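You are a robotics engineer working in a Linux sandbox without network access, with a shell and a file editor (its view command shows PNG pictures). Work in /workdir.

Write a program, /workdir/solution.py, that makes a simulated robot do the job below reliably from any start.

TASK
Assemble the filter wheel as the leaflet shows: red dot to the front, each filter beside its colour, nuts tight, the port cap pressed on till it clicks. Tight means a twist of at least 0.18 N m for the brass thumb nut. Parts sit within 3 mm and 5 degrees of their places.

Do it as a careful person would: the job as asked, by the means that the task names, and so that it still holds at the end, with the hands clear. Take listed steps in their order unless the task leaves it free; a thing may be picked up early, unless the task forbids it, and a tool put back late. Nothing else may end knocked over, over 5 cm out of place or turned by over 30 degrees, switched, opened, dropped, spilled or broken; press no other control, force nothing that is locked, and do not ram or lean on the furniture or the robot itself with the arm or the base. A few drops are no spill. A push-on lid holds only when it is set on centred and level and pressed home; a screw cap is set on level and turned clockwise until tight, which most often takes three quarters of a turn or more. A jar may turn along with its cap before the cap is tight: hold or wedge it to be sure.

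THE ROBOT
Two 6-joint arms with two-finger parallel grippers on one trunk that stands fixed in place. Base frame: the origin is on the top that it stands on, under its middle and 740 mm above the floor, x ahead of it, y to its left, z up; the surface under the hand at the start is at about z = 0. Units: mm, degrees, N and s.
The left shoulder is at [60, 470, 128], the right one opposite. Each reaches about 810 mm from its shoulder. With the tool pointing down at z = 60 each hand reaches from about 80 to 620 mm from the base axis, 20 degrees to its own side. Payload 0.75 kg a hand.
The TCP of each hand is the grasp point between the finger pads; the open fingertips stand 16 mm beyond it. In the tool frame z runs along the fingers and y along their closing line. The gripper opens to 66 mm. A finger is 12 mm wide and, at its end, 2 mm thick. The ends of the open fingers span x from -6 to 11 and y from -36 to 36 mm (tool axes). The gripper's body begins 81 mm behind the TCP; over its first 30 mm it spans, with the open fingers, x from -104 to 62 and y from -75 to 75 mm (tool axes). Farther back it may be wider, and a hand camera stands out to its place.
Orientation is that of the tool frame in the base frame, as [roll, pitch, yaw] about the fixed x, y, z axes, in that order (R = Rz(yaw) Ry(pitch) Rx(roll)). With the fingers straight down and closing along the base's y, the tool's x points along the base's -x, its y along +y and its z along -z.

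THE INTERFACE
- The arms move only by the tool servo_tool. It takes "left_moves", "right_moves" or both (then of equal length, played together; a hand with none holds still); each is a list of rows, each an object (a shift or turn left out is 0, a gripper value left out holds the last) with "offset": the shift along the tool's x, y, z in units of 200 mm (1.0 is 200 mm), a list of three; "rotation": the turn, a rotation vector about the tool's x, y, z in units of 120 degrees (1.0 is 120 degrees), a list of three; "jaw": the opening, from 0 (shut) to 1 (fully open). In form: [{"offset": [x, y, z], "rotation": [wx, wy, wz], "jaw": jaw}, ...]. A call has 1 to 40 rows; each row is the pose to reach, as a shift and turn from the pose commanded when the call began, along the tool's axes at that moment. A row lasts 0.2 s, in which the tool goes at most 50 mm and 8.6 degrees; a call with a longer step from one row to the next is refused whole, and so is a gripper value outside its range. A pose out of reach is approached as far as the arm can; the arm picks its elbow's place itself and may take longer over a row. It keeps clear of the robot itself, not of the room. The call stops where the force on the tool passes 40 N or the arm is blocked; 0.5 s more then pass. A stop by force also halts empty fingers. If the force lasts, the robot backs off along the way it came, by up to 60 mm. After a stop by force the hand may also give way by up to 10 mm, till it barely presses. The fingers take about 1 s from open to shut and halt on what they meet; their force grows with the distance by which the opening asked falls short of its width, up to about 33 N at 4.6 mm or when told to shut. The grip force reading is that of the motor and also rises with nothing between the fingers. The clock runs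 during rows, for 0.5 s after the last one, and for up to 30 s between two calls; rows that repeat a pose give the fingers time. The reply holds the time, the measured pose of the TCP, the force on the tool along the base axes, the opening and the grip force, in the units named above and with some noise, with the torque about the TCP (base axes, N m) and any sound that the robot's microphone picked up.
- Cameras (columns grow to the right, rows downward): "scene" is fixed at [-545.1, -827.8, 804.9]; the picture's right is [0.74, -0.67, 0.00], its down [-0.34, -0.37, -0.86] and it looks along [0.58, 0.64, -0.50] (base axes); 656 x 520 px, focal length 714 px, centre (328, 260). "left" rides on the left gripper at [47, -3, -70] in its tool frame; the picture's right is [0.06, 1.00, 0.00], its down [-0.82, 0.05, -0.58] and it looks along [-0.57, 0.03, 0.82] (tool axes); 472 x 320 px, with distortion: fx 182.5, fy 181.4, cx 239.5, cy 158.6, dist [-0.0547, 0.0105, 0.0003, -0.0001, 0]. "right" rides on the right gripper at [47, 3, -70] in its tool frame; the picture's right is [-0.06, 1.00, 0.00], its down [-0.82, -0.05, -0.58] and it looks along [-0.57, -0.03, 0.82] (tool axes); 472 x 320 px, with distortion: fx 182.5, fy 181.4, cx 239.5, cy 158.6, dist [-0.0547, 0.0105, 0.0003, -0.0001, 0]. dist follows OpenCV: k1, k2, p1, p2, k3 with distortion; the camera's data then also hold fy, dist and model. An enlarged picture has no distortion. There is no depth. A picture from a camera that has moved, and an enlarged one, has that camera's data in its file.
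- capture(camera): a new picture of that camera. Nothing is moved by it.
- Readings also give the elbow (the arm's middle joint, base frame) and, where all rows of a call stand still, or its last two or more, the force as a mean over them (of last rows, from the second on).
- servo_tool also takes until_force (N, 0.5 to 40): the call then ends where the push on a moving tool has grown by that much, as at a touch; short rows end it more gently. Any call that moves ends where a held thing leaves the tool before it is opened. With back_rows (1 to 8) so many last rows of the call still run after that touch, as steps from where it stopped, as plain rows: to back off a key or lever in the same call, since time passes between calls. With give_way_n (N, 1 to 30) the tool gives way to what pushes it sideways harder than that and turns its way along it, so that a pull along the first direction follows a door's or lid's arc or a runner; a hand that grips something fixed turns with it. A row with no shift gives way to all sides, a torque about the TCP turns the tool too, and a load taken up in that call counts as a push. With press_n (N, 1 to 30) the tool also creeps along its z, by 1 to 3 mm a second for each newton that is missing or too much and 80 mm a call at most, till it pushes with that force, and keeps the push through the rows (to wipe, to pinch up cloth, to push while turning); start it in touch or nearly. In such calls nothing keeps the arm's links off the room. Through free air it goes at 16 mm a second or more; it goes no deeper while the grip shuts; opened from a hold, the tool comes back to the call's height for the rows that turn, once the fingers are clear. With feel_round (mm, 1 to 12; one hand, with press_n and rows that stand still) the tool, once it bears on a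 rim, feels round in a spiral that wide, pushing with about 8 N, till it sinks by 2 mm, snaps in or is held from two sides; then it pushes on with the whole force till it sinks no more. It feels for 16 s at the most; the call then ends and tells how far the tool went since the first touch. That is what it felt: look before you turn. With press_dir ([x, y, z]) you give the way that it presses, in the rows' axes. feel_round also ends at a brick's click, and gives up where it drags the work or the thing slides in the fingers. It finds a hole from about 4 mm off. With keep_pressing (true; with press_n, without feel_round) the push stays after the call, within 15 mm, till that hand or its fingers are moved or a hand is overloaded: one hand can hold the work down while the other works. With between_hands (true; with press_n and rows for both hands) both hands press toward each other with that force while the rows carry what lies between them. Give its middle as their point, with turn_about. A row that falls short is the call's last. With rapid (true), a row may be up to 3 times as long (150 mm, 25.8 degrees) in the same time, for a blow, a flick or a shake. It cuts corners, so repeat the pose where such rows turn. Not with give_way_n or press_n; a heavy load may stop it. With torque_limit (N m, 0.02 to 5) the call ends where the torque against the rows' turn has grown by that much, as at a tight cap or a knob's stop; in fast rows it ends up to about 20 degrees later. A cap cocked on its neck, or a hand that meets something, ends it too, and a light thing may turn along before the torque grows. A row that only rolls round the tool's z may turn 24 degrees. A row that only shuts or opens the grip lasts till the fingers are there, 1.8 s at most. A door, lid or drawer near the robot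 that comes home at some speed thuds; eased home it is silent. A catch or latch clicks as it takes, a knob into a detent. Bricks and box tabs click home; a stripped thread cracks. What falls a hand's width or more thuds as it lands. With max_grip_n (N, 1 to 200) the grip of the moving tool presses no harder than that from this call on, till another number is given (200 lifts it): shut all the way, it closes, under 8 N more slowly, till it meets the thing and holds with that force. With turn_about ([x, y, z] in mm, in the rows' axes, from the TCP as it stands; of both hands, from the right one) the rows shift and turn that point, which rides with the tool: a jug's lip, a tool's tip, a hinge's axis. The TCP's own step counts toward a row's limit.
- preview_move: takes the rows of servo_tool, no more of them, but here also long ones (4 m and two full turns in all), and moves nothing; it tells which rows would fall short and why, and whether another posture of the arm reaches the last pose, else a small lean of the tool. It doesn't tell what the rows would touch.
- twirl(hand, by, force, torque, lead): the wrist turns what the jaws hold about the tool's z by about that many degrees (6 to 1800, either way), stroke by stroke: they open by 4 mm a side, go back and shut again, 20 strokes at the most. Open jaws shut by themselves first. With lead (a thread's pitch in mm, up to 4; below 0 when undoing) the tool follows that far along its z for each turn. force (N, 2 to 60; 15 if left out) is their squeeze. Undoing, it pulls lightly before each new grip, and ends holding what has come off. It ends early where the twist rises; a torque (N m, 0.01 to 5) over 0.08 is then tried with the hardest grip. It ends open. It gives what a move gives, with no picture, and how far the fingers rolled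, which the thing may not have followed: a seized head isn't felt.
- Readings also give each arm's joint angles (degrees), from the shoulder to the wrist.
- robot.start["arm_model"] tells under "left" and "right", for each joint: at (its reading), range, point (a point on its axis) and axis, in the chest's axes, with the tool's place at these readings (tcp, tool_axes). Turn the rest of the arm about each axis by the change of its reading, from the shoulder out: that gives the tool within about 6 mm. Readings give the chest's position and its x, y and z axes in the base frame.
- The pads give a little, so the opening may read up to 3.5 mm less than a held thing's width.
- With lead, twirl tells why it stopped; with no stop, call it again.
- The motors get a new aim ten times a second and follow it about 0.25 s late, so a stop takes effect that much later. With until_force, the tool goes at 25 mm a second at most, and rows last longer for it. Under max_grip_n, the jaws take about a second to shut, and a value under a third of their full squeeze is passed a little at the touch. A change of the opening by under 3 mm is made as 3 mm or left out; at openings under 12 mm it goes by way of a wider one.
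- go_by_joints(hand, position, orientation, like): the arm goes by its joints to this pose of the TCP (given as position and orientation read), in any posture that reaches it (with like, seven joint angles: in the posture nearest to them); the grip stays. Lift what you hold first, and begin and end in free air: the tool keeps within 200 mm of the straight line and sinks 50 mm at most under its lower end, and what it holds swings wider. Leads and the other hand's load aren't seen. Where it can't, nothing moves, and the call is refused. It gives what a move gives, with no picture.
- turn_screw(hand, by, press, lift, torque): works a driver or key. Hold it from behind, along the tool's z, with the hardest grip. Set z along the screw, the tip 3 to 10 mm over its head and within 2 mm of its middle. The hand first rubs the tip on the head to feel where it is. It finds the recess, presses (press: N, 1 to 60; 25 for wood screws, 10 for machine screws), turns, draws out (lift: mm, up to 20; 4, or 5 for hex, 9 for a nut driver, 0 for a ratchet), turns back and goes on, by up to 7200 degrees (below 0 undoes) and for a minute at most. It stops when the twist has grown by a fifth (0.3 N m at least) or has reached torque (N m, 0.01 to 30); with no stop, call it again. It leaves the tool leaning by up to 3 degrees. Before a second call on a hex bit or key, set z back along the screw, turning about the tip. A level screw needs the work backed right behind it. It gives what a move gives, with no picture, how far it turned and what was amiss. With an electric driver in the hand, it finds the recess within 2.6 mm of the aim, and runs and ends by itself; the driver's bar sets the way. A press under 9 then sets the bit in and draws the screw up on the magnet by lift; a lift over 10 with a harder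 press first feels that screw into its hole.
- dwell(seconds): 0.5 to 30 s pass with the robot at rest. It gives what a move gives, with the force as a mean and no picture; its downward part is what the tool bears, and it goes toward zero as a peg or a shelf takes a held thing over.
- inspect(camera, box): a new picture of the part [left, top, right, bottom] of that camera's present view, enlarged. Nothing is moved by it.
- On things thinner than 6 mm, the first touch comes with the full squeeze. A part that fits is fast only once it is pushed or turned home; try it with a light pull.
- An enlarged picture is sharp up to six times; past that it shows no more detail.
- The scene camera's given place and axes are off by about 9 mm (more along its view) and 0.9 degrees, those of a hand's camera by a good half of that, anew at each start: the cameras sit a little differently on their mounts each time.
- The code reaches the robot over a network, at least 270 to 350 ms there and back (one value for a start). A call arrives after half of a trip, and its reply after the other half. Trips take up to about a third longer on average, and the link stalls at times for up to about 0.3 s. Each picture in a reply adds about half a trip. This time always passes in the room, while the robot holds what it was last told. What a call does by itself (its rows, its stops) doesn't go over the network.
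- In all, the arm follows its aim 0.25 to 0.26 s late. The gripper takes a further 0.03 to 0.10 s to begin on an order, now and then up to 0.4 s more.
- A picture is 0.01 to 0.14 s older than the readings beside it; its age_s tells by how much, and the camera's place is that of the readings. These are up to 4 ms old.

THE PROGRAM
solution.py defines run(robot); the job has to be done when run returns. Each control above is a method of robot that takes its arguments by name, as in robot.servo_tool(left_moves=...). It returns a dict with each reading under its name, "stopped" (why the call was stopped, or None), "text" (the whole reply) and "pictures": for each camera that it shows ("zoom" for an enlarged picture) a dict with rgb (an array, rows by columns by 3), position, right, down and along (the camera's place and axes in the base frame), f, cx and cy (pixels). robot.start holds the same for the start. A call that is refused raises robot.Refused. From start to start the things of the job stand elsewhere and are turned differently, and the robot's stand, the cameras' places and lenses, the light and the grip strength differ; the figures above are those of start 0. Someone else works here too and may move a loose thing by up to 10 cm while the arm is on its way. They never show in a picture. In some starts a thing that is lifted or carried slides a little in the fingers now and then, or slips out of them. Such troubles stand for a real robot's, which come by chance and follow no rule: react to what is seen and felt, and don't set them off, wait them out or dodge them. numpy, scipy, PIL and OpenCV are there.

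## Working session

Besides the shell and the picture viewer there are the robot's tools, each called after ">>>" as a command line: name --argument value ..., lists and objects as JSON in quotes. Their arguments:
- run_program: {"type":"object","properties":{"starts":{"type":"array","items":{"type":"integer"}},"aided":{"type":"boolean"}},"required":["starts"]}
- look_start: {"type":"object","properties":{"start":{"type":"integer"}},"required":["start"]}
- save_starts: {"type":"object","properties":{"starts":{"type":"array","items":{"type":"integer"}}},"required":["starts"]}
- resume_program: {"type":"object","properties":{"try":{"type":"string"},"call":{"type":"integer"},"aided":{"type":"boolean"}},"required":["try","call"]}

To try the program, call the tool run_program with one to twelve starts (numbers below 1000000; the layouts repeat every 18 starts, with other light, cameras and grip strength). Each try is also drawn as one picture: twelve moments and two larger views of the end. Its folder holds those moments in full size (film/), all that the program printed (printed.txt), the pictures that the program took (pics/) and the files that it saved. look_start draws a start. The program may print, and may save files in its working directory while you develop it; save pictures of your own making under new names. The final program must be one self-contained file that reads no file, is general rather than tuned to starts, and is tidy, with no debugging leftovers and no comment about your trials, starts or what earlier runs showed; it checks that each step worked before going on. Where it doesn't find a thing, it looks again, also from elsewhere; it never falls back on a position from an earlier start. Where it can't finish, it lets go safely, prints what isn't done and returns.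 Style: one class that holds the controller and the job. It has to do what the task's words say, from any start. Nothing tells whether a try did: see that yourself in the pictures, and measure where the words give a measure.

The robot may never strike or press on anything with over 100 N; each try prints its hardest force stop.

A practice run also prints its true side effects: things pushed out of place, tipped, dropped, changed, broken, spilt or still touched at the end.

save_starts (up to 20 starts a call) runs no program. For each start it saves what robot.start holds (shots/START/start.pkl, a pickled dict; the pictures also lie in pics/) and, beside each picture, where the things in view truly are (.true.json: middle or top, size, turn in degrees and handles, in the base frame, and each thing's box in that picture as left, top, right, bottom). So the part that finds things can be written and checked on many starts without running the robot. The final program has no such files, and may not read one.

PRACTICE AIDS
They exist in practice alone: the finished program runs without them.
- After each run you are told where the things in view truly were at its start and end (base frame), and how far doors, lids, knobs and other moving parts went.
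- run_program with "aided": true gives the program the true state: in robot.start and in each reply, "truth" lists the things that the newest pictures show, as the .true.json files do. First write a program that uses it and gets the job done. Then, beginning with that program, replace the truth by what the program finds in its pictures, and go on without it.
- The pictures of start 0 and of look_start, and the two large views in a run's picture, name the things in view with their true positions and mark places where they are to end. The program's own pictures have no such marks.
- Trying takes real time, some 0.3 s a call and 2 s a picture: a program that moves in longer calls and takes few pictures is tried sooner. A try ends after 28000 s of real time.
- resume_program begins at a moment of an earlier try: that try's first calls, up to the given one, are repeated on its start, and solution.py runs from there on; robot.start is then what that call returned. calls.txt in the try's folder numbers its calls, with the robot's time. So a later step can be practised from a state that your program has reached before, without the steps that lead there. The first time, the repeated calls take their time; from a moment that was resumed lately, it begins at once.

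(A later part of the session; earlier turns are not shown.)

```bash
cd /workdir; ls; wc -l src/*.py; cat build.sh; cat src/a_geo.py
```

```text
build.sh
dev
ext.py
mont.py
pics
runs
shots
solution.py
src
src_v1
start0
  534 src/a_geo.py
   98 src/b_parts.py
  400 src/c_ctl.py
  536 src/d_job.py
   87 src/z_dev.py
 1655 total
cd /workdir; cat src/a_geo.py src/b_parts.py src/c_ctl.py src/d_job.py src/${1:-z_dev}.py > solution.py; python3 -m pyflakes solution.py 2>/dev/null; python3 -c "import ast;ast.parse(open('solution.py').read())"
"""Assemble the filter wheel: bush, pocket wheel, eight cells, cover, three nuts, port cap.

Both arms are first calibrated against the base of the filter wheel, seen by their hand cameras.
Every part is then found by its look, measured by fitting its edges, picked up, measured again
in the fingers, set on its seat, and checked there.

Lengths are in mm and poses are 4 x 4 matrices. The origin of a part is the middle of its
underside. That of the base is the foot of its shaft, and its front lies toward -x.
"""
from collections import namedtuple
from functools import partial
from itertools import product

import cv2
import numpy as np
from scipy.optimize import least_squares
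from scipy.spatial.transform import Rotation


# ---------------------------------------------------------------- poses

def frame(position=(0, 0, 0), turn=(0, 0, 0)):
    """The pose with this position and this rotation vector (degrees)."""
    pose = np.eye(4)
    pose[:3, :3] = cv2.Rodrigues(np.radians(np.asarray(turn, float)))[0]
    pose[:3, 3] = position
    return pose


def yawed(angle, position=(0, 0, 0)):
    return frame(position, (0, 0, angle))


def raised(pose, by):
    return frame((0, 0, by)) @ pose


def invert(pose):
    inverse = np.eye(4)
    inverse[:3, :3] = pose[:3, :3].T
    inverse[:3, 3] = -pose[:3, :3].T @ pose[:3, 3]
    return inverse


def transform(pose, points):
    return np.asarray(points, float) @ pose[:3, :3].T + pose[:3, 3]


def difference(origin, pose):
    """Shift and rotation vector (degrees) from origin to pose, along the axes of origin."""
    step = invert(origin) @ pose
    return np.r_[step[:3, 3], Rotation.from_matrix(step[:3, :3]).as_rotvec(degrees=True)]


def yaw_of(pose):
    return np.degrees(np.arctan2(-pose[0, 1], pose[1, 1]))


def yaw_toward(way):
    return np.degrees(np.arctan2(way[1], way[0]))


def tilt_of(pose):
    return np.degrees(np.arccos(np.clip(pose[2, 2], -1, 1)))


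def levelled(pose):
    return yawed(yaw_of(pose), pose[:3, 3])


def wrap(angle):
    return (angle + 180) % 360 - 180


def downward(position, yaw, lean=0):
    """The tool pointing down; at yaw 0 its camera looks ahead, and a lean swings it that way."""
    return yawed(yaw, position) @ frame(turn=(0, 180 - lean, 0))


def span(limit, step):
    return np.arange(-int(limit / step), int(limit / step) + 1) * step


def grid(xs, ys, zs):
    return np.stack(np.meshgrid(xs, ys, zs, indexing="ij"), -1).reshape(-1, 3).astype(float)


# ---------------------------------------------------------------- shapes
# An edge point is a row (x, y, z, tangent). A solid is an upright cylinder (x, y, foot, top, r).

def ring(x, y, z, radius, count=24):
    angle = (np.arange(count) + 0.5) * 2 * np.pi / count
    cos, sin, zero = np.cos(angle), np.sin(angle), np.zeros(count)
    return np.c_[x + radius * cos, y + radius * sin, z + zero, -sin, cos, zero]


def line(start, end, count):
    way = np.subtract(end, start, dtype=float)
    share = (np.arange(count)[:, None] + 1) / (count + 1)
    return np.c_[start + share * way, np.tile(way / np.linalg.norm(way), (count, 1))]


def triangle(tip, back, half_width, z):
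    corners = [(tip, 0, z), (back, half_width, z), (back, -half_width, z)]
    return np.vstack([line(corners[i - 1], corners[i], 4) for i in range(3)])


def hidden(points, eye, solids):
    """Which of the points lie behind one of the solids."""
    ray = eye - points
    behind = np.zeros(len(points), bool)
    for x, y, foot, top, radius in solids:
        levels = (np.array([[foot], [top]]) - points[:, 2]) / (ray[:, 2] + 1e-9)
        enter, leave = levels.min(0).clip(0, 1), levels.max(0).clip(0, 1)
        start = points[:, :2] - (x, y)
        nearest = -(start * ray[:, :2]).sum(1) / ((ray[:, :2] ** 2).sum(1) + 1e-9)
        miss = np.linalg.norm(start + nearest.clip(enter, leave)[:, None] * ray[:, :2], axis=1)
        behind |= (leave > enter + 1e-4) & (miss < radius - 0.03)
    return behind


def outline(eye, solids, marks=()):
    """The edge points of the solids, and the marks on them, that the eye sees."""
    edges = list(marks)
    for x, y, foot, top, radius in solids:
        count = int(np.clip(3 * radius, 12, 64))
        edges += [ring(x, y, top, radius, count), ring(x, y, foot, radius, count)]
        toward = np.arctan2(eye[1] - y, eye[0] - x)
        aside = np.arccos(min(radius / np.hypot(eye[0] - x, eye[1] - y), 1))
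        for angle in (toward - aside, toward + aside) if aside > 0 else ():
            flank = (x + radius * np.cos(angle), y + radius * np.sin(angle))
            edges.append(line((*flank, foot), (*flank, top), int(np.clip((top - foot) / 2, 1, 8))))
    edges = np.vstack(edges)
    return edges[~hidden(edges[:, :3], eye, solids)]


def recess(eye, radius, mouth, floor):
    """What the eye sees of the edge round the floor of a hole, through the hole's mouth."""
    edge = ring(0, 0, floor, radius, 32)
    share = (mouth - floor) / (eye[2] - floor + 1e-9)
    through = edge[:, :2] + share * (eye[:2] - edge[:, :2])
    return edge[(0 < share < 1) & (np.linalg.norm(through, axis=1) < radius - 0.4)]


def posed(shape, stance):
    """The shape, turned and shifted to this stance."""
    def edges(eye):
        own = shape(transform(invert(stance), eye))
        return np.c_[transform(stance, own[:, :3]), own[:, 3:] @ stance[:3, :3].T]
    return edges


def screened(shape, solids):
    """The shape without the edges that these solids hide."""
    def edges(eye):
        own = shape(eye)
        return own[~hidden(own[:, :3], eye, solids)]
    return edges


TABLE_TO_BASE = 26.3
POSTS = ((-62.0, 62.0), (-62.0, -62.0), (68.0, 0.0))
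POST_TOP, STUD_TOP, SHAFT_TOP = 34.9, 49.65, 32.4
POST_SOLIDS = [solid for x, y in POSTS
               for solid in ((x, y, 0, POST_TOP, 5.96), (x, y, POST_TOP, STUD_TOP - 1, 2.98))]
BASE_SOLIDS = [*POST_SOLIDS, (0, 0, 0, SHAFT_TOP - 1.4, 5.9)]
LEAFLET_SOLIDS = [(210 + 0.73 * z, y, -TABLE_TO_BASE, z - TABLE_TO_BASE, 15)
                  for z, y, _ in grid(range(0, 240, 20), span(210, 21), [0])]
PORT_X = -42.0


def base_edges(eye):
    marks = [ring(PORT_X, 0, 1.26, 14.1), ring(PORT_X, 0, 1.26, 10.21),
             triangle(-72.9, -61.4, 6.66, 0)]
    marks += [ring(x, y, STUD_TOP, 1.92, 8) for x, y in POSTS]
    marks += [line((x, -72, -1.93), (x, 72, -1.93), 20) for x in (-75.7, 79.5) if eye[0] / x < 1]
    marks += [line((-72, y, -1.93), (74, y, -1.93), 20) for y in (-75.55, 75.55) if eye[1] / y < 1]
    return outline(eye, BASE_SOLIDS, marks)


WHEEL_TOP, POCKET_FLOOR, BUSH_HEIGHT = 7.1, 1.9, 10.0
POCKET_WAYS = [-np.array([np.cos(k * np.pi / 4), np.sin(k * np.pi / 4)]) for k in range(8)]
WHEEL_SOLIDS = [(0, 0, 0, WHEEL_TOP, 58.36), (0, 0, WHEEL_TOP, 22, 12.9)]
EYELET_TOP, PORT_TOP, KNOB_X = 3.8, 15.8, 5.0
COVER_SOLIDS = [(KNOB_X, 0, 10.4, 24, 14.97), (PORT_X, 0, 5.8, PORT_TOP, 13.12),
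                (PORT_X, 0, 5, 5.8, 16.58), *[(x, y, 0.6, EYELET_TOP, 7.46) for x, y in POSTS]]


def wheel_edges(eye):
    marks = [triangle(-12.9, -6.16, 3.88, 22)]
    marks += [ring(*21.46 * way, WHEEL_TOP, 5.17, 10) for way in POCKET_WAYS]
    marks += [ring(*42 * way, WHEEL_TOP, 13.76) for way in POCKET_WAYS[1:]]
    return outline(eye, WHEEL_SOLIDS, marks)


def cover_edges(eye):
    marks = [ring(PORT_X, 0, PORT_TOP, 10.37)]
    marks += [ring(x, y, EYELET_TOP, 3.54, 12) for x, y in POSTS]
    marks += [line((x, -74, 3.7), (x, 74, 3.7), 12) for x in (-74, 78.2)]
    marks += [line((-74, y, 3.7), (78, y, 3.7), 12) for y in (-74, 74)]
    return outline(eye, COVER_SOLIDS, marks)


def bush_edges(eye):
    upper, lower = ring(0, 0, 8.95, 6.15, 32), ring(0, 0, 0.74, 6.15, 32)
    facing = upper[:, :2] @ eye[:2] / np.hypot(*eye[:2])
    steep = eye[2] > np.hypot(*eye[:2])
    return np.vstack([outline(eye, [(0, 0, 0.3, 9.5, 11)]),
                      upper[steep & (facing > 2)], lower[steep & (facing < -3)]])


def cell_edges(eye):
    rims = [ring(0, 0, z, 10.12, 32) for z in (0.3, 15)]
    return np.vstack([outline(eye, [(0, 0, 0.5, 15, 12.7)], rims),
                      recess(eye, 10.12, 15, 12), recess(eye, 10.12, 0, 3)])


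def nut_edges(eye):
    return outline(eye, [(0, 0, 3.4, 14, 12.75), (0, 0, 0, 3.4, 7.8)],
                   [ring(0, 0, 0, 3.8, 24), ring(0, 0, 14, 3.34, 24)])


def cap_edges(eye):
    return np.vstack([outline(eye, [(0, 0, 0.8, 11.6, 16.78)], [ring(0, 0, 0.8, 13.6, 40)]),
                      recess(eye, 13.3, 0.8, 8)])


FINGER_CORNERS = np.array([(8.47, 0, 16), (8.47, 1.4, 16), (13.69, 11.9, -10.04), (-1.73, 0, 16.07),
                           (-20.31, 4.9, -39.8), (13.46, 28.6, -30), (-23, 5, -55),
                           (16, 60, -45), (-46, 60, -70), (-46, 5, -70)])


def finger_corners(gap):
    return [(FINGER_CORNERS + (0, gap / 2, 0)) * (1, side, 1) for side in (1, -1)]


def finger_edges(gap):
    return np.vstack([line(corners[a], corners[b], count) for corners in finger_corners(gap)
                      for a, b, count in ((0, 3, 8), (1, 2, 22), (3, 4, 22))])


def hand_points(gap):
    """Points on the outside of the fingers, the hand's camera and the gripper's body."""
    points = [grid((25, 47, 70), (-22, 0, 22), [-46]),
              grid(np.linspace(-104, 62, 7), span(75, 25), [-81])]
    for rise, thickness in ((0, 2), (7, 4.5), (14, 7.2), (26, 12), (36, 20), (46, 29), (60, 45)):
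        across = np.linspace(-2 - rise / 3, 9 + min(rise, 25) / 5, 4)
        points.append(grid(across, (-gap / 2 - thickness, gap / 2 + thickness), [16 - rise]))
    return np.vstack(points)


def pinch(spot, yaw, lean=0, aside=2.5):
    """The tool with the spot between its fingertips, aside mm off its axis toward the camera."""
    return downward(spot, yaw, lean) @ frame((-aside, 0, -12))


def box(pose, reach, height):
    return transform(pose, grid((-reach, reach), (-reach, reach), (0, height)))


def fingertips(pose):
    """The height of the fingers' lowest corner."""
    return transform(pose, FINGER_CORNERS[:4])[:, 2].min()


def righting(held):
    """The lean of the tool at which a part that is so held stands upright."""
    return np.degrees(np.arctan2(-held[0, 2], -held[2, 2]))


def likes(pose, others):
    """How many of the other poses are much the same as this one."""
    return sum(np.linalg.norm(difference(pose, other)) < 25 for other in others)


def plate(top):
    """Solids that fill the square of the base or the cover, up to this height."""
    return [(x, y, -TABLE_TO_BASE, top, 12) for x, y, _ in grid(span(68, 17), span(68, 17), [0])]


def placed(pose, solids):
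    return [(*transform(pose, (x, y, foot)), top + pose[2, 3], radius)
            for x, y, foot, top, radius in solids]


def crowding(points, solids, margin):
    """A measure of how far the points come within margin of the solids."""
    low, high = points[:, :2].min(0), points[:, :2].max(0)
    outside = np.maximum(low - solids[:, :2], solids[:, :2] - high).max(1) - solids[:, 4]
    x, y, _, top, radius = solids[outside < margin].T
    aside = np.hypot(points[:, :1] - x, points[:, 1:2] - y) - radius
    room = np.maximum(aside, points[:, 2:] - top).min(1, initial=margin)
    return ((1 - room / margin) ** 2).sum()


# ---------------------------------------------------------------- pictures
# A view is a picture as the robot gives it, with "pose" (where its camera truly was), "blind"
# (the pixels that show the fingers or what they hold) and "pixels" (the picture as floats).

def camera_pose(picture):
    pose = frame(picture["position"])
    axes = np.array([picture["right"], picture["down"], picture["along"]]).T
    pose[:3, :3] = Rotation.from_matrix(axes).as_matrix()
    return pose


def project(view, points):
    """Column and row of points that are given in the camera's frame."""
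    flat = points[..., :2] / np.maximum(points[..., 2:], 1e-3)
    if "dist" in view:
        k1, k2, p1, p2, k3 = view["dist"]
        x, y = flat[..., 0], flat[..., 1]
        square = np.minimum(x * x + y * y, 4)
        gain = 1 + square * (k1 + square * (k2 + square * k3))
        flat = np.stack([x * gain + 2 * p1 * x * y + p2 * (square + 2 * x * x),
                         y * gain + p1 * (square + 2 * y * y) + 2 * p2 * x * y], -1)
    pixels = flat * (view["f"], view.get("fy", view["f"])) + (view["cx"] - 0.5, view["cy"] - 0.5)
    return np.clip(pixels, -3e4, 3e4)


def paint(view, mask, points):
    """Fill the convex hull of points that are given in the camera's frame."""
    hull = cv2.convexHull(project(view, points).round().astype(np.int32))
    return cv2.fillConvexPoly(mask, hull, 1)


def lookup(view, image, pixels):
    """The image's values at the pixels, and which of the pixels are in open sight."""
    size = np.array(view["blind"].shape[::-1])
    index = pixels.round().astype(int).clip(0, size - 1)
    rows, columns = index[..., 1], index[..., 0]
    inside = ((index > 2) & (index < size - 3)).all(-1)
    return image[rows, columns], inside & ~view["blind"][rows, columns]


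def edge_normals(view, seen, edges):
    points = transform(seen, edges[:, :3])
    pixels = project(view, points)
    along = project(view, points + 0.1 * edges[:, 3:] @ seen[:3, :3].T) - pixels
    along /= np.linalg.norm(along, axis=1)[:, None] + 1e-9
    return pixels, np.c_[along[:, 1], -along[:, 0]]


def sweep(view, shape, pose, shifts, turns=((0, 0, 0),), blur=1.5):
    """Of these shifts and turns of the pose, the one that lays the shape best on edges."""
    smooth = cv2.GaussianBlur(view["pixels"], (0, 0), blur)
    slopes = np.stack([cv2.Sobel(smooth, -1, 1, 0), cv2.Sobel(smooth, -1, 0, 1)], -1) * blur
    best_score, best = -1.0, pose
    for turn in turns:
        turned = pose @ frame(turn=turn)
        seen = invert(view["pose"]) @ turned
        edges = shape(invert(seen)[:3, 3])
        edges = edges[::1 + len(edges) // 200]
        normals = edge_normals(view, seen, edges)[1]
        slope, clear = lookup(view, slopes,
                              project(view, transform(seen, edges[:, :3] + shifts[:, None])))
        across = np.linalg.norm(np.einsum("spcd,pd->spc", slope, normals), axis=-1)
        scores = (np.minimum(across, 100) * clear).sum(1)
        if scores.max() > best_score:
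            best_score, best = scores.max(), turned @ frame(shifts[scores.argmax()])
    return best


def nearest_edges(view, pixels, normals, reach):
    """How far along each normal the nearest clear edge lies (NaN where there is none)."""
    steps = np.arange(-reach - 1.5, reach + 1.51, 0.5)
    profile = 0
    for aside in (-1, 0, 1):
        spots = pixels[:, None] + steps[:, None] * normals[:, None]
        spots = (spots + aside * normals[:, None, ::-1] * (-1, 1)).astype(np.float32)
        profile = profile + cv2.remap(view["pixels"], spots[..., 0], spots[..., 1],
                                      cv2.INTER_CUBIC, borderMode=cv2.BORDER_REPLICATE) / 3
    rise = profile[:, 4:] - profile[:, :-4] + profile[:, 3:-1] - profile[:, 1:-3]
    rise, steps = np.linalg.norm(rise, axis=2), steps[3:-3]
    before, at, after = rise[:, :-2], rise[:, 1:-1], rise[:, 2:]
    peak = (at > before) & (at >= after) & (at > 18)
    merit = peak * np.minimum(at, 120) * np.exp(-0.5 * (steps / (0.6 * reach)) ** 2)
    best = np.arange(len(pixels)), merit.argmax(1)
    bend = np.minimum(before[best] - 2 * at[best] + after[best], -1e-6)
    offsets = steps[best[1]] + 0.25 * (before[best] - after[best]) / bend
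    return np.where(peak.any(1), offsets, np.nan)


def fit(view, shape, pose, spread, reaches=(5, 3, 2, 2)):
    """Refine a pose that is good to within spread (3 shifts, 3 turns) on the shape's edges.

    Gives the pose, the share of the edge points in sight that match, and the information matrix.
    """
    guess, stiffness = pose, np.diag(np.asarray(spread, float) ** -2)
    to_camera = invert(view["pose"])
    for reach in reaches:
        edges = shape(invert(to_camera @ pose)[:3, 3])
        pixels, normals = edge_normals(view, to_camera @ pose, edges)
        clear = lookup(view, view["blind"], pixels)[1]
        if clear.sum() < 20:
            return guess, 0.0, np.zeros((6, 6))
        offsets = nearest_edges(view, pixels[clear], normals[clear], reach)
        found = np.flatnonzero(clear)[np.isfinite(offsets)]
        points, normals = edges[found, :3], normals[found]
        aims = (pixels[found] * normals).sum(1) + offsets[np.isfinite(offsets)]
        for _ in range(4):
            here, *nudged = [
                (project(view, transform(to_camera @ pose, points + nudge)) * normals).sum(1)
                for nudge in np.vstack([np.zeros(3), np.eye(3) * 0.01])]
            slope = (np.array(nudged) - here).T / 0.01
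            slope = np.c_[slope, np.radians(np.cross(points, slope))]
            misses = aims - here
            weighted = slope.T / (1 + (4 * misses / reach) ** 2)
            information = weighted @ slope
            step = np.linalg.solve(information + stiffness,
                                   weighted @ misses - stiffness @ difference(guess, pose))
            pose = pose @ frame(step[:3], step[3:])
    return pose, (abs(misses) < 0.45 * reaches[-1]).sum() / clear.sum(), information


def measure(view, shape, pose, doubt, turn_doubt, spread):
    """Fit a shape that stands within doubt mm and turn_doubt degrees of the pose."""
    pixel = max(np.linalg.norm(view["pose"][:3, 3] - pose[:3, 3]) / view["f"], 0.2)
    for shift, turn, blur in ((max(doubt / 6, 3 * pixel), 4.0, 2.5), (pixel, 0.5, 1.2)):
        shifts = grid(span(doubt, shift), span(doubt, shift), [0])
        pose = sweep(view, shape, pose, shifts, grid([0], [0], span(turn_doubt, turn)), blur)
        doubt, turn_doubt = min(1.2 * shift, doubt), min(turn_doubt, 3)
    return fit(view, shape, pose, spread, (7, 4, 3, 3, 3))[:2]


def weights(information):
    """The matrix that scales the miss of a fitted pose to its standard deviations."""
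    spread = np.linalg.inv(information + 1e-4 * np.eye(6)) + np.diag([0.2] * 3 + [0.08] * 3) ** 2
    return np.linalg.cholesky(np.linalg.inv(spread)).T


# ---------------------------------------------------------------- the table from above

MAP_STEP = 2.0
MAP = np.stack(np.meshgrid(np.arange(-20, 680, MAP_STEP), span(620, MAP_STEP), indexing="ij"), -1)


def distances(spot):
    return np.linalg.norm(MAP - spot[:2], axis=-1)


def at(image, spots):
    """The values of an image laid out on MAP at these places."""
    index = ((np.asarray(spots)[..., :2] - MAP[0, 0]) / MAP_STEP).round().astype(int)
    index = index.clip(0, np.array(MAP.shape[:2]) - 1)
    return image[index[..., 0], index[..., 1]]


def top_view(view, height):
    """The view laid out on MAP at this height, taking the table round about as white.

    Gives hue, saturation, brightness, and a weight that is 0 out of sight and 1 from right above.
    """
    points = np.dstack([MAP, np.broadcast_to(height, MAP.shape[:2])])
    seen = transform(invert(view["pose"]), points)
    colour, clear = lookup(view, cv2.GaussianBlur(view["pixels"], (0, 0), 0.7), project(view, seen))
    steepness = (view["pose"][2, 3] - height) / np.linalg.norm(seen, axis=-1)
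    weight = (clear & (seen[..., 2] > 0) & (steepness > 0.45)) * steepness ** 4
    table = (weight > 0) & (abs(MAP[..., 0] - 270) < 230) & (abs(MAP[..., 1]) < 480)
    white = np.percentile(colour[table], 70, axis=0) if table.any() else 255
    colour = (colour / (white + 1e-3)).astype(np.float32)
    hue, saturation, _ = cv2.split(cv2.cvtColor(colour, cv2.COLOR_RGB2HSV))
    bright = colour.mean(2)
    bare = ((weight > 0) & (saturation < 0.15) & (bright > 0.6)).astype(np.float32)
    around = (cv2.blur(bright * bare, (35, 35)) + 0.02) / (cv2.blur(bare, (35, 35)) + 0.02)
    return hue, saturation, bright / around, weight


def ramp(values, low, high):
    return np.clip((values - low) / (high - low), 0, 1)


def hued(middle, width):
    return lambda hue, saturation, bright: ((abs(wrap(hue - middle)) < width)
                                            * ramp(saturation, 0.15, 0.4))


def greyish(hue, saturation, bright):
    return ramp(bright, 0.9, 0.65) * ramp(bright, 0.2, 0.35) * ramp(saturation, 0.35, 0.2)


def blackish(hue, saturation, bright):
    return ramp(bright, 0.8, 0.5) * ramp(saturation * bright, 0.15, 0.08)


def whitish(hue, saturation, bright):
    return ramp(bright, 0.95, 1.2) * ramp(saturation, 0.3, 0.15)


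def slate(hue, saturation, bright):
    return (abs(hue - 205) < 18) * (saturation > 0.2) * (bright < 0.8)


def marked(hue, saturation, bright):
    return (saturation > 0.25) | (abs(bright - 0.92) > 0.32)


def coverage(layers, colour):
    """For each place on MAP, the share of the top views in which it has the colour."""
    votes = sum(weight * colour(*tones) for *tones, weight in layers)
    return votes / (sum(layer[3] for layer in layers) + 0.01)


def annulus(inner, outer):
    steps = span(outer, MAP_STEP)
    distance = np.hypot(*np.meshgrid(steps, steps))
    inside = (distance >= inner) & (distance <= outer)
    return inside.astype(np.float32) / inside.sum()


def likeness(layers, colour, hole, radius):
    """For each place on MAP, how much more this ring has the colour than what lies round it."""
    kernels = annulus(hole, radius - 1), annulus(radius + 4, radius + 9), annulus(0, hole / 2)
    total, weights_seen = 0, 0.02
    for *tones, weight in layers:
        clear = (weight > 0).astype(np.float32)
        tint = colour(*tones).astype(np.float32) * clear
        shares, sights = [], []
        for kernel in kernels:
            sights.append(cv2.filter2D(clear, -1, kernel))
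            shares.append(cv2.filter2D(tint, -1, kernel) / (sights[-1] + 1e-3))
        weight = weight * ramp(sights[0], 0.5, 1)
        rest = (shares[1] + shares[2]) / 2 if hole else shares[1]
        total, weights_seen = total + weight * (shares[0] - rest), weights_seen + weight
    return total / weights_seen


def peaks(scores, least, apart):
    """The places on MAP where the scores peak, best first."""
    scores, found = scores.copy(), []
    while scores.max() > least and len(found) < 6:
        found.append(MAP.reshape(-1, 2)[scores.argmax()])
        scores[distances(found[-1]) < apart] = 0
    return found
```

```bash
cd /workdir; cat src/b_parts.py
```

```text
# ---------------------------------------------------------------- the parts
# A part is found as a ring (hole, radius) of its colour. It reaches extent mm from its origin,
# and is pinched at grip, where it is width wide. It belongs at seat on its carrier, which it first
# meets entry mm higher; rest mm above its seat it stops, till it is screwed or pressed home.

Part = namedtuple("Part", "name edges colour hole radius extent width height grip "
                          "carrier seat entry rest", defaults=[0.0])

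CELL_COLOURS = {"red": hued(0, 10), "orange": hued(22, 10), "yellow": hued(51, 8),
                "green": hued(130, 22), "teal": hued(183, 14), "blue": hued(227, 15),
                "purple": hued(267, 20), "grey": greyish}
BUSH = Part("bush", bush_edges, whitish, 6.5, 11.5, 11, 22, BUSH_HEIGHT, (0, 0, 6.7),
            "base", (0, 0, 0), SHAFT_TOP)
WHEEL = Part("wheel", wheel_edges, blackish, 0, 58, 59, 25.8, 22, (0, 0, 15.5),
             "base", (0, 0, BUSH_HEIGHT), SHAFT_TOP - BUSH_HEIGHT)
CELLS = [Part(f"{name} cell", cell_edges, colour, 0, 11 if name == "grey" else 12.7, 13, 25.4, 15,
              (0, 0, 12.2), "wheel", (*42 * way, POCKET_FLOOR), WHEEL_TOP - POCKET_FLOOR)
         for (name, colour), way in zip(CELL_COLOURS.items(), POCKET_WAYS)]
COVER = Part("cover", cover_edges, blackish, 0, 15, 108, 30, 24, (KNOB_X, 0, 17),
             "base", (0, 0, POST_TOP), STUD_TOP - POST_TOP)
BRASS, NUT_SEAT = hued(39, 9), POST_TOP + EYELET_TOP
NUTS = [Part(f"{name} nut", nut_edges, BRASS, 0, 12.8, 13, 25.8, 14, (0, 0, 8),
             "base", (*post, NUT_SEAT), STUD_TOP - NUT_SEAT, 6.0)
        for name, post in zip(("left", "right", "back"), POSTS)]
CAP = Part("port cap", cap_edges, CELL_COLOURS["red"], 0, 16.8, 17, 33.6, 12, (0, 0, 7.5),
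           "cover", (PORT_X, 0, 7.8), PORT_TOP - 7.8, 4.0)
STEPS = [BUSH, WHEEL, *CELLS, COVER, *NUTS, CAP]
KEYED = (WHEEL, COVER)             # these have to be turned the right way
REVERSIBLE = (BUSH, *CELLS)        # these are alike either way up
MOST_LEAN = 40.0                   # at which the hand still clears the table


def hull(part, margin=0.0):
    """Points on the upper and lower rims of a round part."""
    return np.vstack([ring(0, 0, z, part.extent + margin)[:, :3]
                      for z in (-margin, part.height + margin)])


def lowest(part, pose):
    return transform(pose, hull(part))[:, 2].min()


def solids_of(part):
    plain = [(0, 0, 0, part.height, part.extent)]
    return WHEEL_SOLIDS if part is WHEEL else COVER_SOLIDS if part is COVER else plain


def grips(part, lying):
    """The poses in which the tool may pinch the part, across its axis, as it lies."""
    tilt = tilt_of(lying)
    spot = transform(lying, part.grip if tilt < 35 else (0, 0, part.height / 2))
    if 8 < tilt < 172:
        ways = product(yaw_toward(lying[:3, 2]) + np.array([0, 180]), span(MOST_LEAN, 5))
    else:
        ways = product(range(0, 360, 15), (0, 7, 14, -14) if tilt < 90 else (-MOST_LEAN, MOST_LEAN))
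    poses = [pinch(spot, yaw, lean) for yaw, lean in ways]
    return [raised(pose, max(lowest(part, lying) + 2.7 - fingertips(pose), 0)) for pose in poses]


def stances(part):
    """The ways in which the part may lie about the place where its colour is seen.

    Gives those in which it lies flat, and those in which it lies on its side or leans on something.
    """
    if part in KEYED:
        middles = (KNOB_X, PORT_X) if part is COVER else (0,)
        return [[frame((-x, 0, height)) for x in middles] for height in (0, 12)]
    groups = ((0,), (90, 25, 50)) if part in REVERSIBLE else ((0, 180), (90, 25, 50, 130, 155))
    groups = [[frame(turn=(0, tilt, 0)) @ frame((0, 0, -part.height / 2)) for tilt in tilts]
              for tilts in groups]
    return [[raised(pose, -lowest(part, pose)) for pose in poses] for poses in groups]


def recognise(view, part, anchor, screens):
    """The pose of the part near the anchor that best explains the view, or None."""
    keyed, (flat, tipped) = part in KEYED, stances(part)
    level = (3, 3, 6 if anchor[2, 3] else 1, 0.5, 0.5, 3 if keyed else 0.1)
    loose = (3, 3, 8, 8, 8, 3) if keyed else (3, 3, 3, 2, 10, 3)
    best_merit, best_match, best = 0, 0, None
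    for poses, spread, turn, least in ((flat, level, 180 * keyed, 0.6), (tipped, loose, 180, 0.73)):
        for stance in poses if best_match < 0.75 else ():
            shape = screened(posed(part.edges, stance), placed(invert(anchor), screens))
            pose, match = measure(view, shape, anchor, 10, turn, spread)
            merit = (match - least) * len(shape(transform(invert(pose), view["pose"][:3, 3])))
            if merit > best_merit:
                best_merit, best_match, best = merit, match, pose @ stance
    return red_to_front(view, best) if part is WHEEL and best is not None else best


def red_to_front(view, wheel):
    """Of the wheel's eight like turns, the one that has its dots where they belong."""
    dots = transform(wheel, [(*21.46 * way, 0) for way in POCKET_WAYS])
    *tones, weight = [at(layer, dots) for layer in top_view(view, wheel[2, 3] + WHEEL_TOP)]
    likes = np.array([cell.colour(*tones) for cell in CELLS[:7]]) * (weight > 0)
    votes = [np.trace(np.roll(likes, -turn, axis=1)) + 0.5 * (turn == 0) for turn in range(8)]
    return wheel @ yawed(45 * np.argmax(votes))
```

```bash
cd /workdir; cat src/c_ctl.py
```

```text
# ---------------------------------------------------------------- the robot

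HANDS = ("left", "right")
SIDE = {"left": 1, "right": -1}
DRIVEN = [0, 1, 3, 4, 5, 6]        # those of the seven joints read that move
WRIST_TO_TCP = 200.0
ARM_REACH = 597.0                  # shoulder to wrist, with the elbow still a little bent
ROLL_LIMIT = 155.0
FULL_GAP = 66.0
ROBOT_SOLIDS = [(0, 0, 0, 70, 47), (-10, 0, 0, 400, 32),
                *[(60, y, 0, top, r) for y in (-470, 470) for top, r in ((20, 100), (170, 60))]]
# A joint's aim differs from its reading by LAG, and by the friction's PLAY along its last way.
LAG = np.array([0.0, -0.5, -0.42, 0.0, -0.08, 0.0])
PLAY = np.array([0.11, 0.6, 0.38, 0.1, 0.15, 0.1])
SHAKE = np.array([0.6, 0.0, -1.08, 0.66, 0.78, 1.08])       # a swing that frees it from friction

TRAVEL = 125.0                     # the TCP's height between places
HOVER = 9.0                        # how far above its entry a part is lined up
OPENING, RELEASE = 8.0, 3.5        # the room beside each finger, in taking and in letting go
SEATING_LEAN = 16.0                # the most that the tool leans as it sets a part on its seat
DETOUR = 30.0                      # the cost of having to set a part down on the way
BINDING = 9.0                      # the push (N) at which a part is taken to go no further
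STROKE, TIGHT = 300.0, 0.23        # the hand's turn (degrees), and the twist (N m) to be met
# The places (x, y, yaw) from which the left hand looks over the table; the right one mirrors them.
SURVEYS = [((90, 270, 0), (170, 170, -130), (230, 130, 0), (370, 130, 0), (450, 320, 0),
            (250, 330, 0)),
           ((200, 300, 160), (220, 130, 180), (360, 60, 180), (400, 280, 180), (430, 170, 50),
            (300, 380, 60))]


class FilterWheelJob:
    """Holds the calibrated controller of both arms, and does the job with it.

    A RuntimeError is a trouble after which a step is tried again. A LookupError ends the job.
    """

    def __init__(self, robot):
        self.robot = robot
        self.reading = robot.start
        self.chain, self.shoulder, self.mount, self.aim = {}, {}, {}, {}
        self.faults = {hand: np.zeros(12) for hand in HANDS}     # of six joints and the camera
        chest = np.array(robot.start["chest position"])
        for hand in HANDS:
            model = {key: np.array(robot.start["arm_model"][hand][key])
                     for key in ("at", "point", "axis", "tcp", "tool_axes")}
            axes = model["axis"][DRIVEN]
            tool = frame(model["tcp"] + chest)
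            tool[:3, :3] = Rotation.from_matrix(model["tool_axes"].T).as_matrix()
            self.chain[hand] = (model["at"][DRIVEN], model["point"][DRIVEN] + chest,
                                axes / np.linalg.norm(axes, axis=1)[:, None], tool)
            self.shoulder[hand] = model["point"][1] + chest
            self.mount[hand] = (invert(self.read_pose(hand))
                                @ camera_pose(robot.start["pictures"][hand]))
            self.aim[hand] = self.joints(hand) + LAG
        self.sightings = []            # what the calibration rests on
        self.carriers = {}             # the poses of base, wheel and cover, once they are in place
        self.fitted = []
        self.layers = self.clutter = self.spare_cover = None
        self.surveys, self.doubted = 0, []
        self.hand, self.part = HANDS[0], STEPS[0]      # the hand at work, and the part in work
        self.held = None               # the part's pose in that hand, while it is held
        self.left_at = None            # where the part has last left the hand
        self.tried = []                # the grips that have been tried on it
        self.clicked = False

    # ------------------------------------------------------------ kinematics

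    def forward(self, hand, joints):
        """The tool's pose at these joint angles, and how it moves per degree of each."""
        rest, points, axes, tool = self.chain[hand]
        pose, lines = np.eye(4), []
        for angle, point, axis in zip(joints - rest, points, axes):
            lines.append((transform(pose, point), pose[:3, :3] @ axis))
            step = frame(turn=axis * angle)
            step[:3, 3] = point - step[:3, :3] @ point
            pose = pose @ step
        pose = pose @ tool
        points, axes = np.array(lines).swapaxes(0, 1)
        return pose, np.vstack([np.radians(np.cross(axes, pose[:3, 3] - points)).T, axes.T])

    def inverse(self, hand, pose, joints):
        for _ in range(25):
            here, slope = self.forward(hand, joints)
            miss = (difference(here, pose).reshape(2, 3) @ here[:3, :3].T).ravel()
            step = np.linalg.solve(slope, miss)
            joints = joints + step.clip(-12, 12)
            if abs(step).max() < 1e-3:
                break
        return joints

    def wrist_offset(self, hand, pose):
        return transform(pose, (0, 0, -WRIST_TO_TCP)) - self.shoulder[hand]

    def outward(self, hand, spot):
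        return yaw_toward(spot[:2] - self.shoulder[hand][:2])

    def rough_posture(self, hand, pose):
        waist = -SIDE[hand] * yaw_toward(self.wrist_offset(hand, pose))
        return np.array([waist, 15, 80, 0, 85, wrap(waist + SIDE[hand] * yaw_of(pose))])

    def can_reach(self, hand, pose):
        return (110 < np.linalg.norm(self.wrist_offset(hand, pose)) <= ARM_REACH - 4
                and abs(self.rough_posture(hand, pose)[5]) < ROLL_LIMIT)

    def strain(self, hand, pose):
        """A cost for a wrist that is rolled far round, or bent far in the plane of the arm."""
        wrist = self.wrist_offset(hand, pose)[:2]
        bend = pose[:2, 2] @ wrist / np.linalg.norm(wrist)
        return (self.rough_posture(hand, pose)[5] / ROLL_LIMIT) ** 4 + (bend / 0.35) ** 4

    def posture(self, hand, pose):
        """The joint readings at which the tool truly has this pose."""
        if np.linalg.norm(self.wrist_offset(hand, pose)) > ARM_REACH + 2:
            raise RuntimeError(f"the {hand} arm does not reach {pose[:3, 3].round()}")
        return self.inverse(hand, pose, self.rough_posture(hand, pose)) - self.faults[hand][:6]

    def within_reach(self, hand, pose):
        """The pose, drawn in toward the shoulder at the same height if it lies too far out."""
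        wrist = self.wrist_offset(hand, pose)
        most = np.sqrt((ARM_REACH - 0.5) ** 2 - wrist[2] ** 2)
        excess = max(1 - most / np.linalg.norm(wrist[:2]), 0)
        return frame((*-excess * wrist[:2], 0)) @ pose

    def read_pose(self, hand):
        turn = Rotation.from_euler("xyz", self.reading[hand + "_orientation"], degrees=True)
        return frame(self.reading[hand + "_position"], turn.as_rotvec(degrees=True))

    def joints(self, hand, read_pose=None):
        """The joint readings, refined by the finer reading of the pose."""
        rough = np.array(self.reading[hand + "_joint angles"])[DRIVEN]
        return self.inverse(hand, self.read_pose(hand) if read_pose is None else read_pose, rough)

    def tool(self, hand, joints=None):
        """Where the tool truly is (or would be at these joint readings)."""
        joints = self.joints(hand) if joints is None else joints
        return self.forward(hand, joints + self.faults[hand][:6])[0]

    def above(self, hand, pose):
        return self.tool(hand)[2, 3] - pose[2, 3]

    def dip(self, hand, joints):
        """The turn of the shoulder that lowers the tool by a millimetre."""
        return np.eye(6)[1] / -self.forward(hand, joints)[1][2, 1]

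    def true_mount(self, hand):
        return self.mount[hand] @ frame(self.faults[hand][6:9], self.faults[hand][9:])

    def gap(self, hand):
        return self.reading[hand + "_finger_gap"]

    # ------------------------------------------------------------ motion

    def rows(self, hand, aims):
        """The rows that give the motors these aims."""
        origin = self.forward(hand, self.aim[hand])[0]
        steps = [difference(origin, self.forward(hand, aim)[0]) for aim in aims]
        return [{"offset": (step[:3] / 200).tolist(), "rotation": (step[3:] / 120).tolist()}
                for step in steps]

    def allows(self, hand, pose):
        """Whether the robot will let the hand come down to the pose."""
        over = self.posture(hand, self.within_reach(hand, raised(pose, TRAVEL - 25)))
        aims = [*np.linspace(self.aim[hand], over, 6)[1:], self.posture(hand, pose) + LAG]
        reply = self.robot.preview_move(**{hand + "_moves": self.rows(hand, aims)})
        return "every row is in reach" in reply["text"]

    def learn_aim(self, hand, lead=0, share=1.0):
        """Correct what is believed of the motors' aim by where the joints have come to rest."""
        surprise = self.joints(hand) + LAG + lead - self.aim[hand]
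        self.aim[hand] = self.aim[hand] + surprise - (1 - share) * surprise.clip(-0.6, 0.6)

    def command(self, hand, rows, aim, **options):
        """Run rows that end at this aim. With options, the call is meant to end by itself."""
        self.reading = self.robot.servo_tool(**{hand + "_moves": rows}, **options)
        self.aim[hand] = aim
        self.clicked |= any(sound in self.reading["text"] for sound in ("snap", "click"))
        if self.reading["stopped"] or "press_n" in options:
            self.learn_aim(hand)
        if self.held is not None and not self.holding():
            raise RuntimeError("it has slipped out of the fingers")
        if self.reading["stopped"] and not options:
            raise RuntimeError(self.reading["stopped"])

    def servo(self, hand, aims, gap=None, **options):
        """Give the motors these aims, one to a row."""
        first = difference(*(self.forward(hand, aim)[0] for aim in (self.aim[hand], aims[0])))
        count = int(max(np.linalg.norm(first[:3]) / 45, np.linalg.norm(first[3:]) / 8)) + 1
        aims = [*np.linspace(self.aim[hand], aims[0], count + 1)[1:], *aims[1:]]
        while aims:
            batch, aims = aims[:24], aims[24:]
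            rows = self.rows(hand, batch)
            if gap is not None:
                rows[0]["jaw"] = float(np.clip(gap / FULL_GAP, 0, 1))
            self.command(hand, rows, batch[-1], **options)

    def set_gap(self, hand, gap):
        self.servo(hand, [self.aim[hand]], gap)

    def relax(self, hand):
        """Aim at where the arm is, so that it neither pushes nor creeps on."""
        self.servo(hand, [self.joints(hand) + LAG])

    def roll(self, hand, angle, step, **options):
        """Turn the hand clockwise about its own axis. Gives the twist that it then meets."""
        angles = np.linspace(0, angle, int(abs(angle) / step) + 2)[1:]
        rows = [{"rotation": [0, 0, float(turned) / 120]} for turned in angles]
        self.command(hand, rows, self.aim[hand] - SIDE[hand] * angle * np.eye(6)[5], **options)
        return self.reading[hand + "_ft_torque"][2]

    def turn_aside(self, hand):
        """Turn the hand where it is, for a look from another side."""
        self.roll(hand, SIDE[hand] * np.copysign(70, self.joints(hand)[5]), 20)

    def follow(self, hand, path, gap=None, free=True):
        """Run through these joint readings, leading each joint by its play."""
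        aims, last, way = [], self.joints(hand), np.zeros(6)
        for joints in path:
            moving = abs(joints - last) > 0.012
            way = np.where(moving, np.sign(joints - last), way)
            last = np.where(moving, joints, last)
            aims.append(joints + LAG + way * PLAY)
        self.servo(hand, aims + aims[-1:], gap)
        if free:
            self.learn_aim(hand, way * PLAY, 0.35)

    def move(self, hand, pose, stride=28.0, **options):
        """Go along a straight line, by stride mm a row, as near to the pose as the arm reaches."""
        pose = self.within_reach(hand, pose)
        start, end = self.joints(hand), self.posture(hand, pose)
        origin = self.tool(hand, start)[:3, 3]
        swing = [self.tool(hand, joints) for joints in np.linspace(start, end, 9)]
        turn = 8 * max(np.linalg.norm(difference(*pair)[3:]) for pair in zip(swing, swing[1:]))
        count = int(max(np.linalg.norm(pose[:3, 3] - origin) / stride, turn / 6)) + 1
        path = []
        for share in np.arange(1, count) / count:
            joints = start + share * (end - start) + self.faults[hand][:6]
            between = self.forward(hand, joints)[0]
            between[:3, 3] = origin + share * (pose[:3, 3] - origin)
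            between = self.within_reach(hand, between)
            path.append(self.inverse(hand, between, joints) - self.faults[hand][:6])
        self.follow(hand, path + [end], **options)

    def rise(self, hand):
        """Go straight up to the travel height, at first slowly."""
        pose = self.tool(hand)
        if pose[2, 3] < TRAVEL - 30:
            self.move(hand, raised(pose, 20), 8)
        if pose[2, 3] < TRAVEL - 5:
            self.move(hand, raised(pose, TRAVEL - pose[2, 3]))

    def travel(self, hand, pose, **options):
        """Go to the pose by way of the travel height, with the other arm out of the way."""
        for other in HANDS:
            if other != hand and SIDE[other] * self.tool(other)[1, 3] < 400:
                self.park(other)
        self.hand = hand
        self.rise(hand)
        self.move(hand, raised(pose, max(TRAVEL - pose[2, 3], 0)), **options)
        if pose[2, 3] < TRAVEL:
            self.move(hand, pose, 20)

    def park(self, hand):
        self.rise(hand)
        self.move(hand, downward((260, SIDE[hand] * 430, 220), 0))

    def arrive(self, hand, pose, slack=(1.5, 2.5, 1.6)):
        """Come down onto the pose, and anew if the joints stick too far from it."""
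        for _ in range(4):
            self.move(hand, raised(pose, 12), 15)
            self.move(hand, pose, 5)
            if slack[2] < self.above(hand, pose) < 6:
                nudge = self.above(hand, pose) * self.dip(hand, self.joints(hand))
                self.servo(hand, [self.aim[hand] + nudge] * 2)
            miss = abs(difference(pose, self.tool(hand))[:3])
            if (miss < slack).all():
                return
        if miss.max() > 4:
            raise RuntimeError(f"the {hand} hand does not get down to {pose[:3, 3].round()}")

    def line_up(self, hand, pose, slack, turn_slack):
        """From just above, line the tool up so that the shoulder alone can lower it to the pose.

        The joints stick and slip by a millimetre or so, and land more exactly from a dying swing.
        The wrist makes up for what the arm has missed.
        """
        goal = self.posture(hand, pose)
        hover = goal - HOVER * self.dip(hand, goal)
        slope = self.forward(hand, goal)[1]
        slope = slope - np.outer(slope[:, 1], slope[2] / slope[2, 1])
        level = [0, 1, 5]
        for attempt in range(8):
            if attempt == 0 or self.above(hand, pose) < 3.5:
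                self.follow(hand, np.linspace(self.joints(hand), hover, 5)[1:])
            joints = self.joints(hand)
            step = (goal - joints) * (1, 0, 1, 1, 1, 1)
            miss = slope @ step
            excess = np.hypot(*miss[:2]) / slack, *abs(miss[3:5]), abs(miss[5]) / turn_slack
            if max(excess) < 1 + attempt / 10:
                break
            step[:3] *= abs(step[:3]) * np.linalg.norm(slope[:2, :3], axis=0) > 1.5
            step[3:] = np.linalg.solve(slope[level, 3:], (miss - slope[:, :3] @ step[:3])[level])
            step[3:] *= abs(step[3:]) > (slack / 6, slack / 6, turn_slack / 2)
            swings = np.outer([(1 - row / 12) * (-1) ** (row // 2) for row in range(13)], SHAKE)
            self.servo(hand, joints + step + LAG + swings * (step != 0))
            believed = self.aim[hand]
            self.learn_aim(hand, share=0.5)
            self.aim[hand] = np.where(step != 0, self.aim[hand], believed)

    # ------------------------------------------------------------ seeing

    def look(self, hand, around=None):
        """A view by the hand's camera; enlarged so as just to hold the points around, if given."""
        window = None if around is None else self.window(hand, around)
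        reply = (self.robot.capture(camera=hand) if window is None
                 else self.robot.inspect(camera=hand, box=window))
        view = dict(next(iter(reply["pictures"].values())), hand=hand)
        view["pixels"] = view["rgb"].astype(np.float32)
        view["joints"] = self.joints(hand, camera_pose(view) @ invert(self.mount[hand]))
        view["pose"] = self.camera_at(hand, view["joints"])
        blind = np.zeros(view["rgb"].shape[:2], np.uint8)
        for corners in finger_corners(self.gap(hand)):
            paint(view, blind, transform(invert(self.true_mount(hand)), corners))
        margin = int(5 + view["f"] / 100)
        view["blind"] = cv2.dilate(blind, np.ones((margin, margin))) > 0
        return view

    def camera_at(self, hand, joints=None):
        return self.tool(hand, joints) @ self.true_mount(hand)

    def window(self, hand, points):
        """The part of the camera's view that holds the points, or None if that is most of it."""
        picture = self.robot.start["pictures"][hand]
        size = np.array(picture["rgb"].shape[1::-1])
        pixels = project(picture, transform(invert(self.camera_at(hand)), points)).clip(0, size)
        share = max(((np.ptp(pixels, axis=0) + 10) / size).max(), 1 / 6)
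        if share > 0.8:
            return None
        corner = (pixels.min(0) + pixels.max(0) - share * size) / 2
        corner = corner.clip(0, size * (1 - share))
        return [int(value) for value in (*corner, *corner + share * size)]

    # ------------------------------------------------------------ calibration

    def sight_fingers(self, hand):
        """Measure where the camera sits on the hand, by the open fingers in its picture."""
        mount, edges = self.true_mount(hand), finger_edges(self.gap(hand))
        view = self.look(hand)
        view.update(pose=mount, blind=np.zeros_like(view["blind"]))
        shifts = grid(span(12, 1.5), span(12, 1.5), span(24, 2)) @ mount[:3, :3].T
        tool = sweep(view, lambda eye: edges, np.eye(4), shifts)
        tool, match, information = fit(view, lambda eye: edges, tool, (5, 5, 5, 1, 1, 1))
        if match > 0.8:
            self.sightings.append((hand, None, invert(mount) @ tool, weights(information)))
            self.faults[hand][6:] = difference(self.mount[hand], invert(tool) @ mount)
        return match > 0.8

    def sight_base(self, hand, doubt):
        """Measure the base from where the hand is, when it is known to within doubt mm."""
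        view, spread = self.look(hand), (8, 8, 8, 3, 3, 3)
        base = sweep(view, base_edges, self.carriers["base"],
                     grid(span(doubt, 3), span(doubt, 3), [0]), grid([0], [0], span(doubt / 4, 3)))
        base = fit(view, base_edges, base, spread, (7, 5, 3, 2))[0]
        view = self.look(hand, box(base, 79, 40))
        base, match, information = fit(view, base_edges, base, spread, (3, 2, 2))
        if match > 0.65:
            seen = invert(view["pose"]) @ base
            self.sightings.append((hand, view["joints"], seen, weights(information)))
        return match > 0.65

    def adjust(self):
        """Find the joint offsets, camera mounts and base pose that explain all sightings."""
        usual = np.tile([3, 1, 1, 3, 3, 3, 4, 4, 7, 0.5, 0.5, 0.5], 2)
        base = self.carriers["base"]
        start = np.r_[(*self.faults.values(), base[:2, 3], yaw_of(base))]

        def misses(values):
            self.faults = dict(zip(HANDS, values[:24].reshape(2, 12).copy()))
            self.carriers["base"] = pose = yawed(values[26], (*values[24:26], TABLE_TO_BASE))
            rows = [weight @ (difference(np.eye(4), self.true_mount(hand) @ seen) if joints is None
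                              else difference(pose, self.camera_at(hand, joints) @ seen))
                    for hand, joints, seen, weight in self.sightings]
            return np.concatenate([*rows, values[:24] / usual, (values[24:] - start[24:]) / 50])

        misses(least_squares(misses, start, loss="soft_l1", ftol=1e-4).x)

    def calibrate(self, hand):
        """Look at the base from all round, from near and from far. True if it was made out."""
        home = self.outward(hand, self.carriers["base"][:3, 3])
        count = 0
        for turn, back, height, lean in ((0, 20, 190, 0), (70, 40, 130, 0), (140, 20, 140, 0),
                                         (0, 50, 130, 0), (-70, 40, 130, 0), (-140, 20, 140, 0),
                                         (-20, 140, 125, 0), (0, 220, 170, 10)):
            over = yawed(home + turn, (*self.carriers["base"][:2, 3], height))
            self.travel(hand, downward(transform(over, (-back, 0, 0)), home + turn, lean))
            if self.sight_base(hand, (60, 30, 15)[min(count, 2)]):
                count += 1
                self.adjust()
        return count >= 4
```

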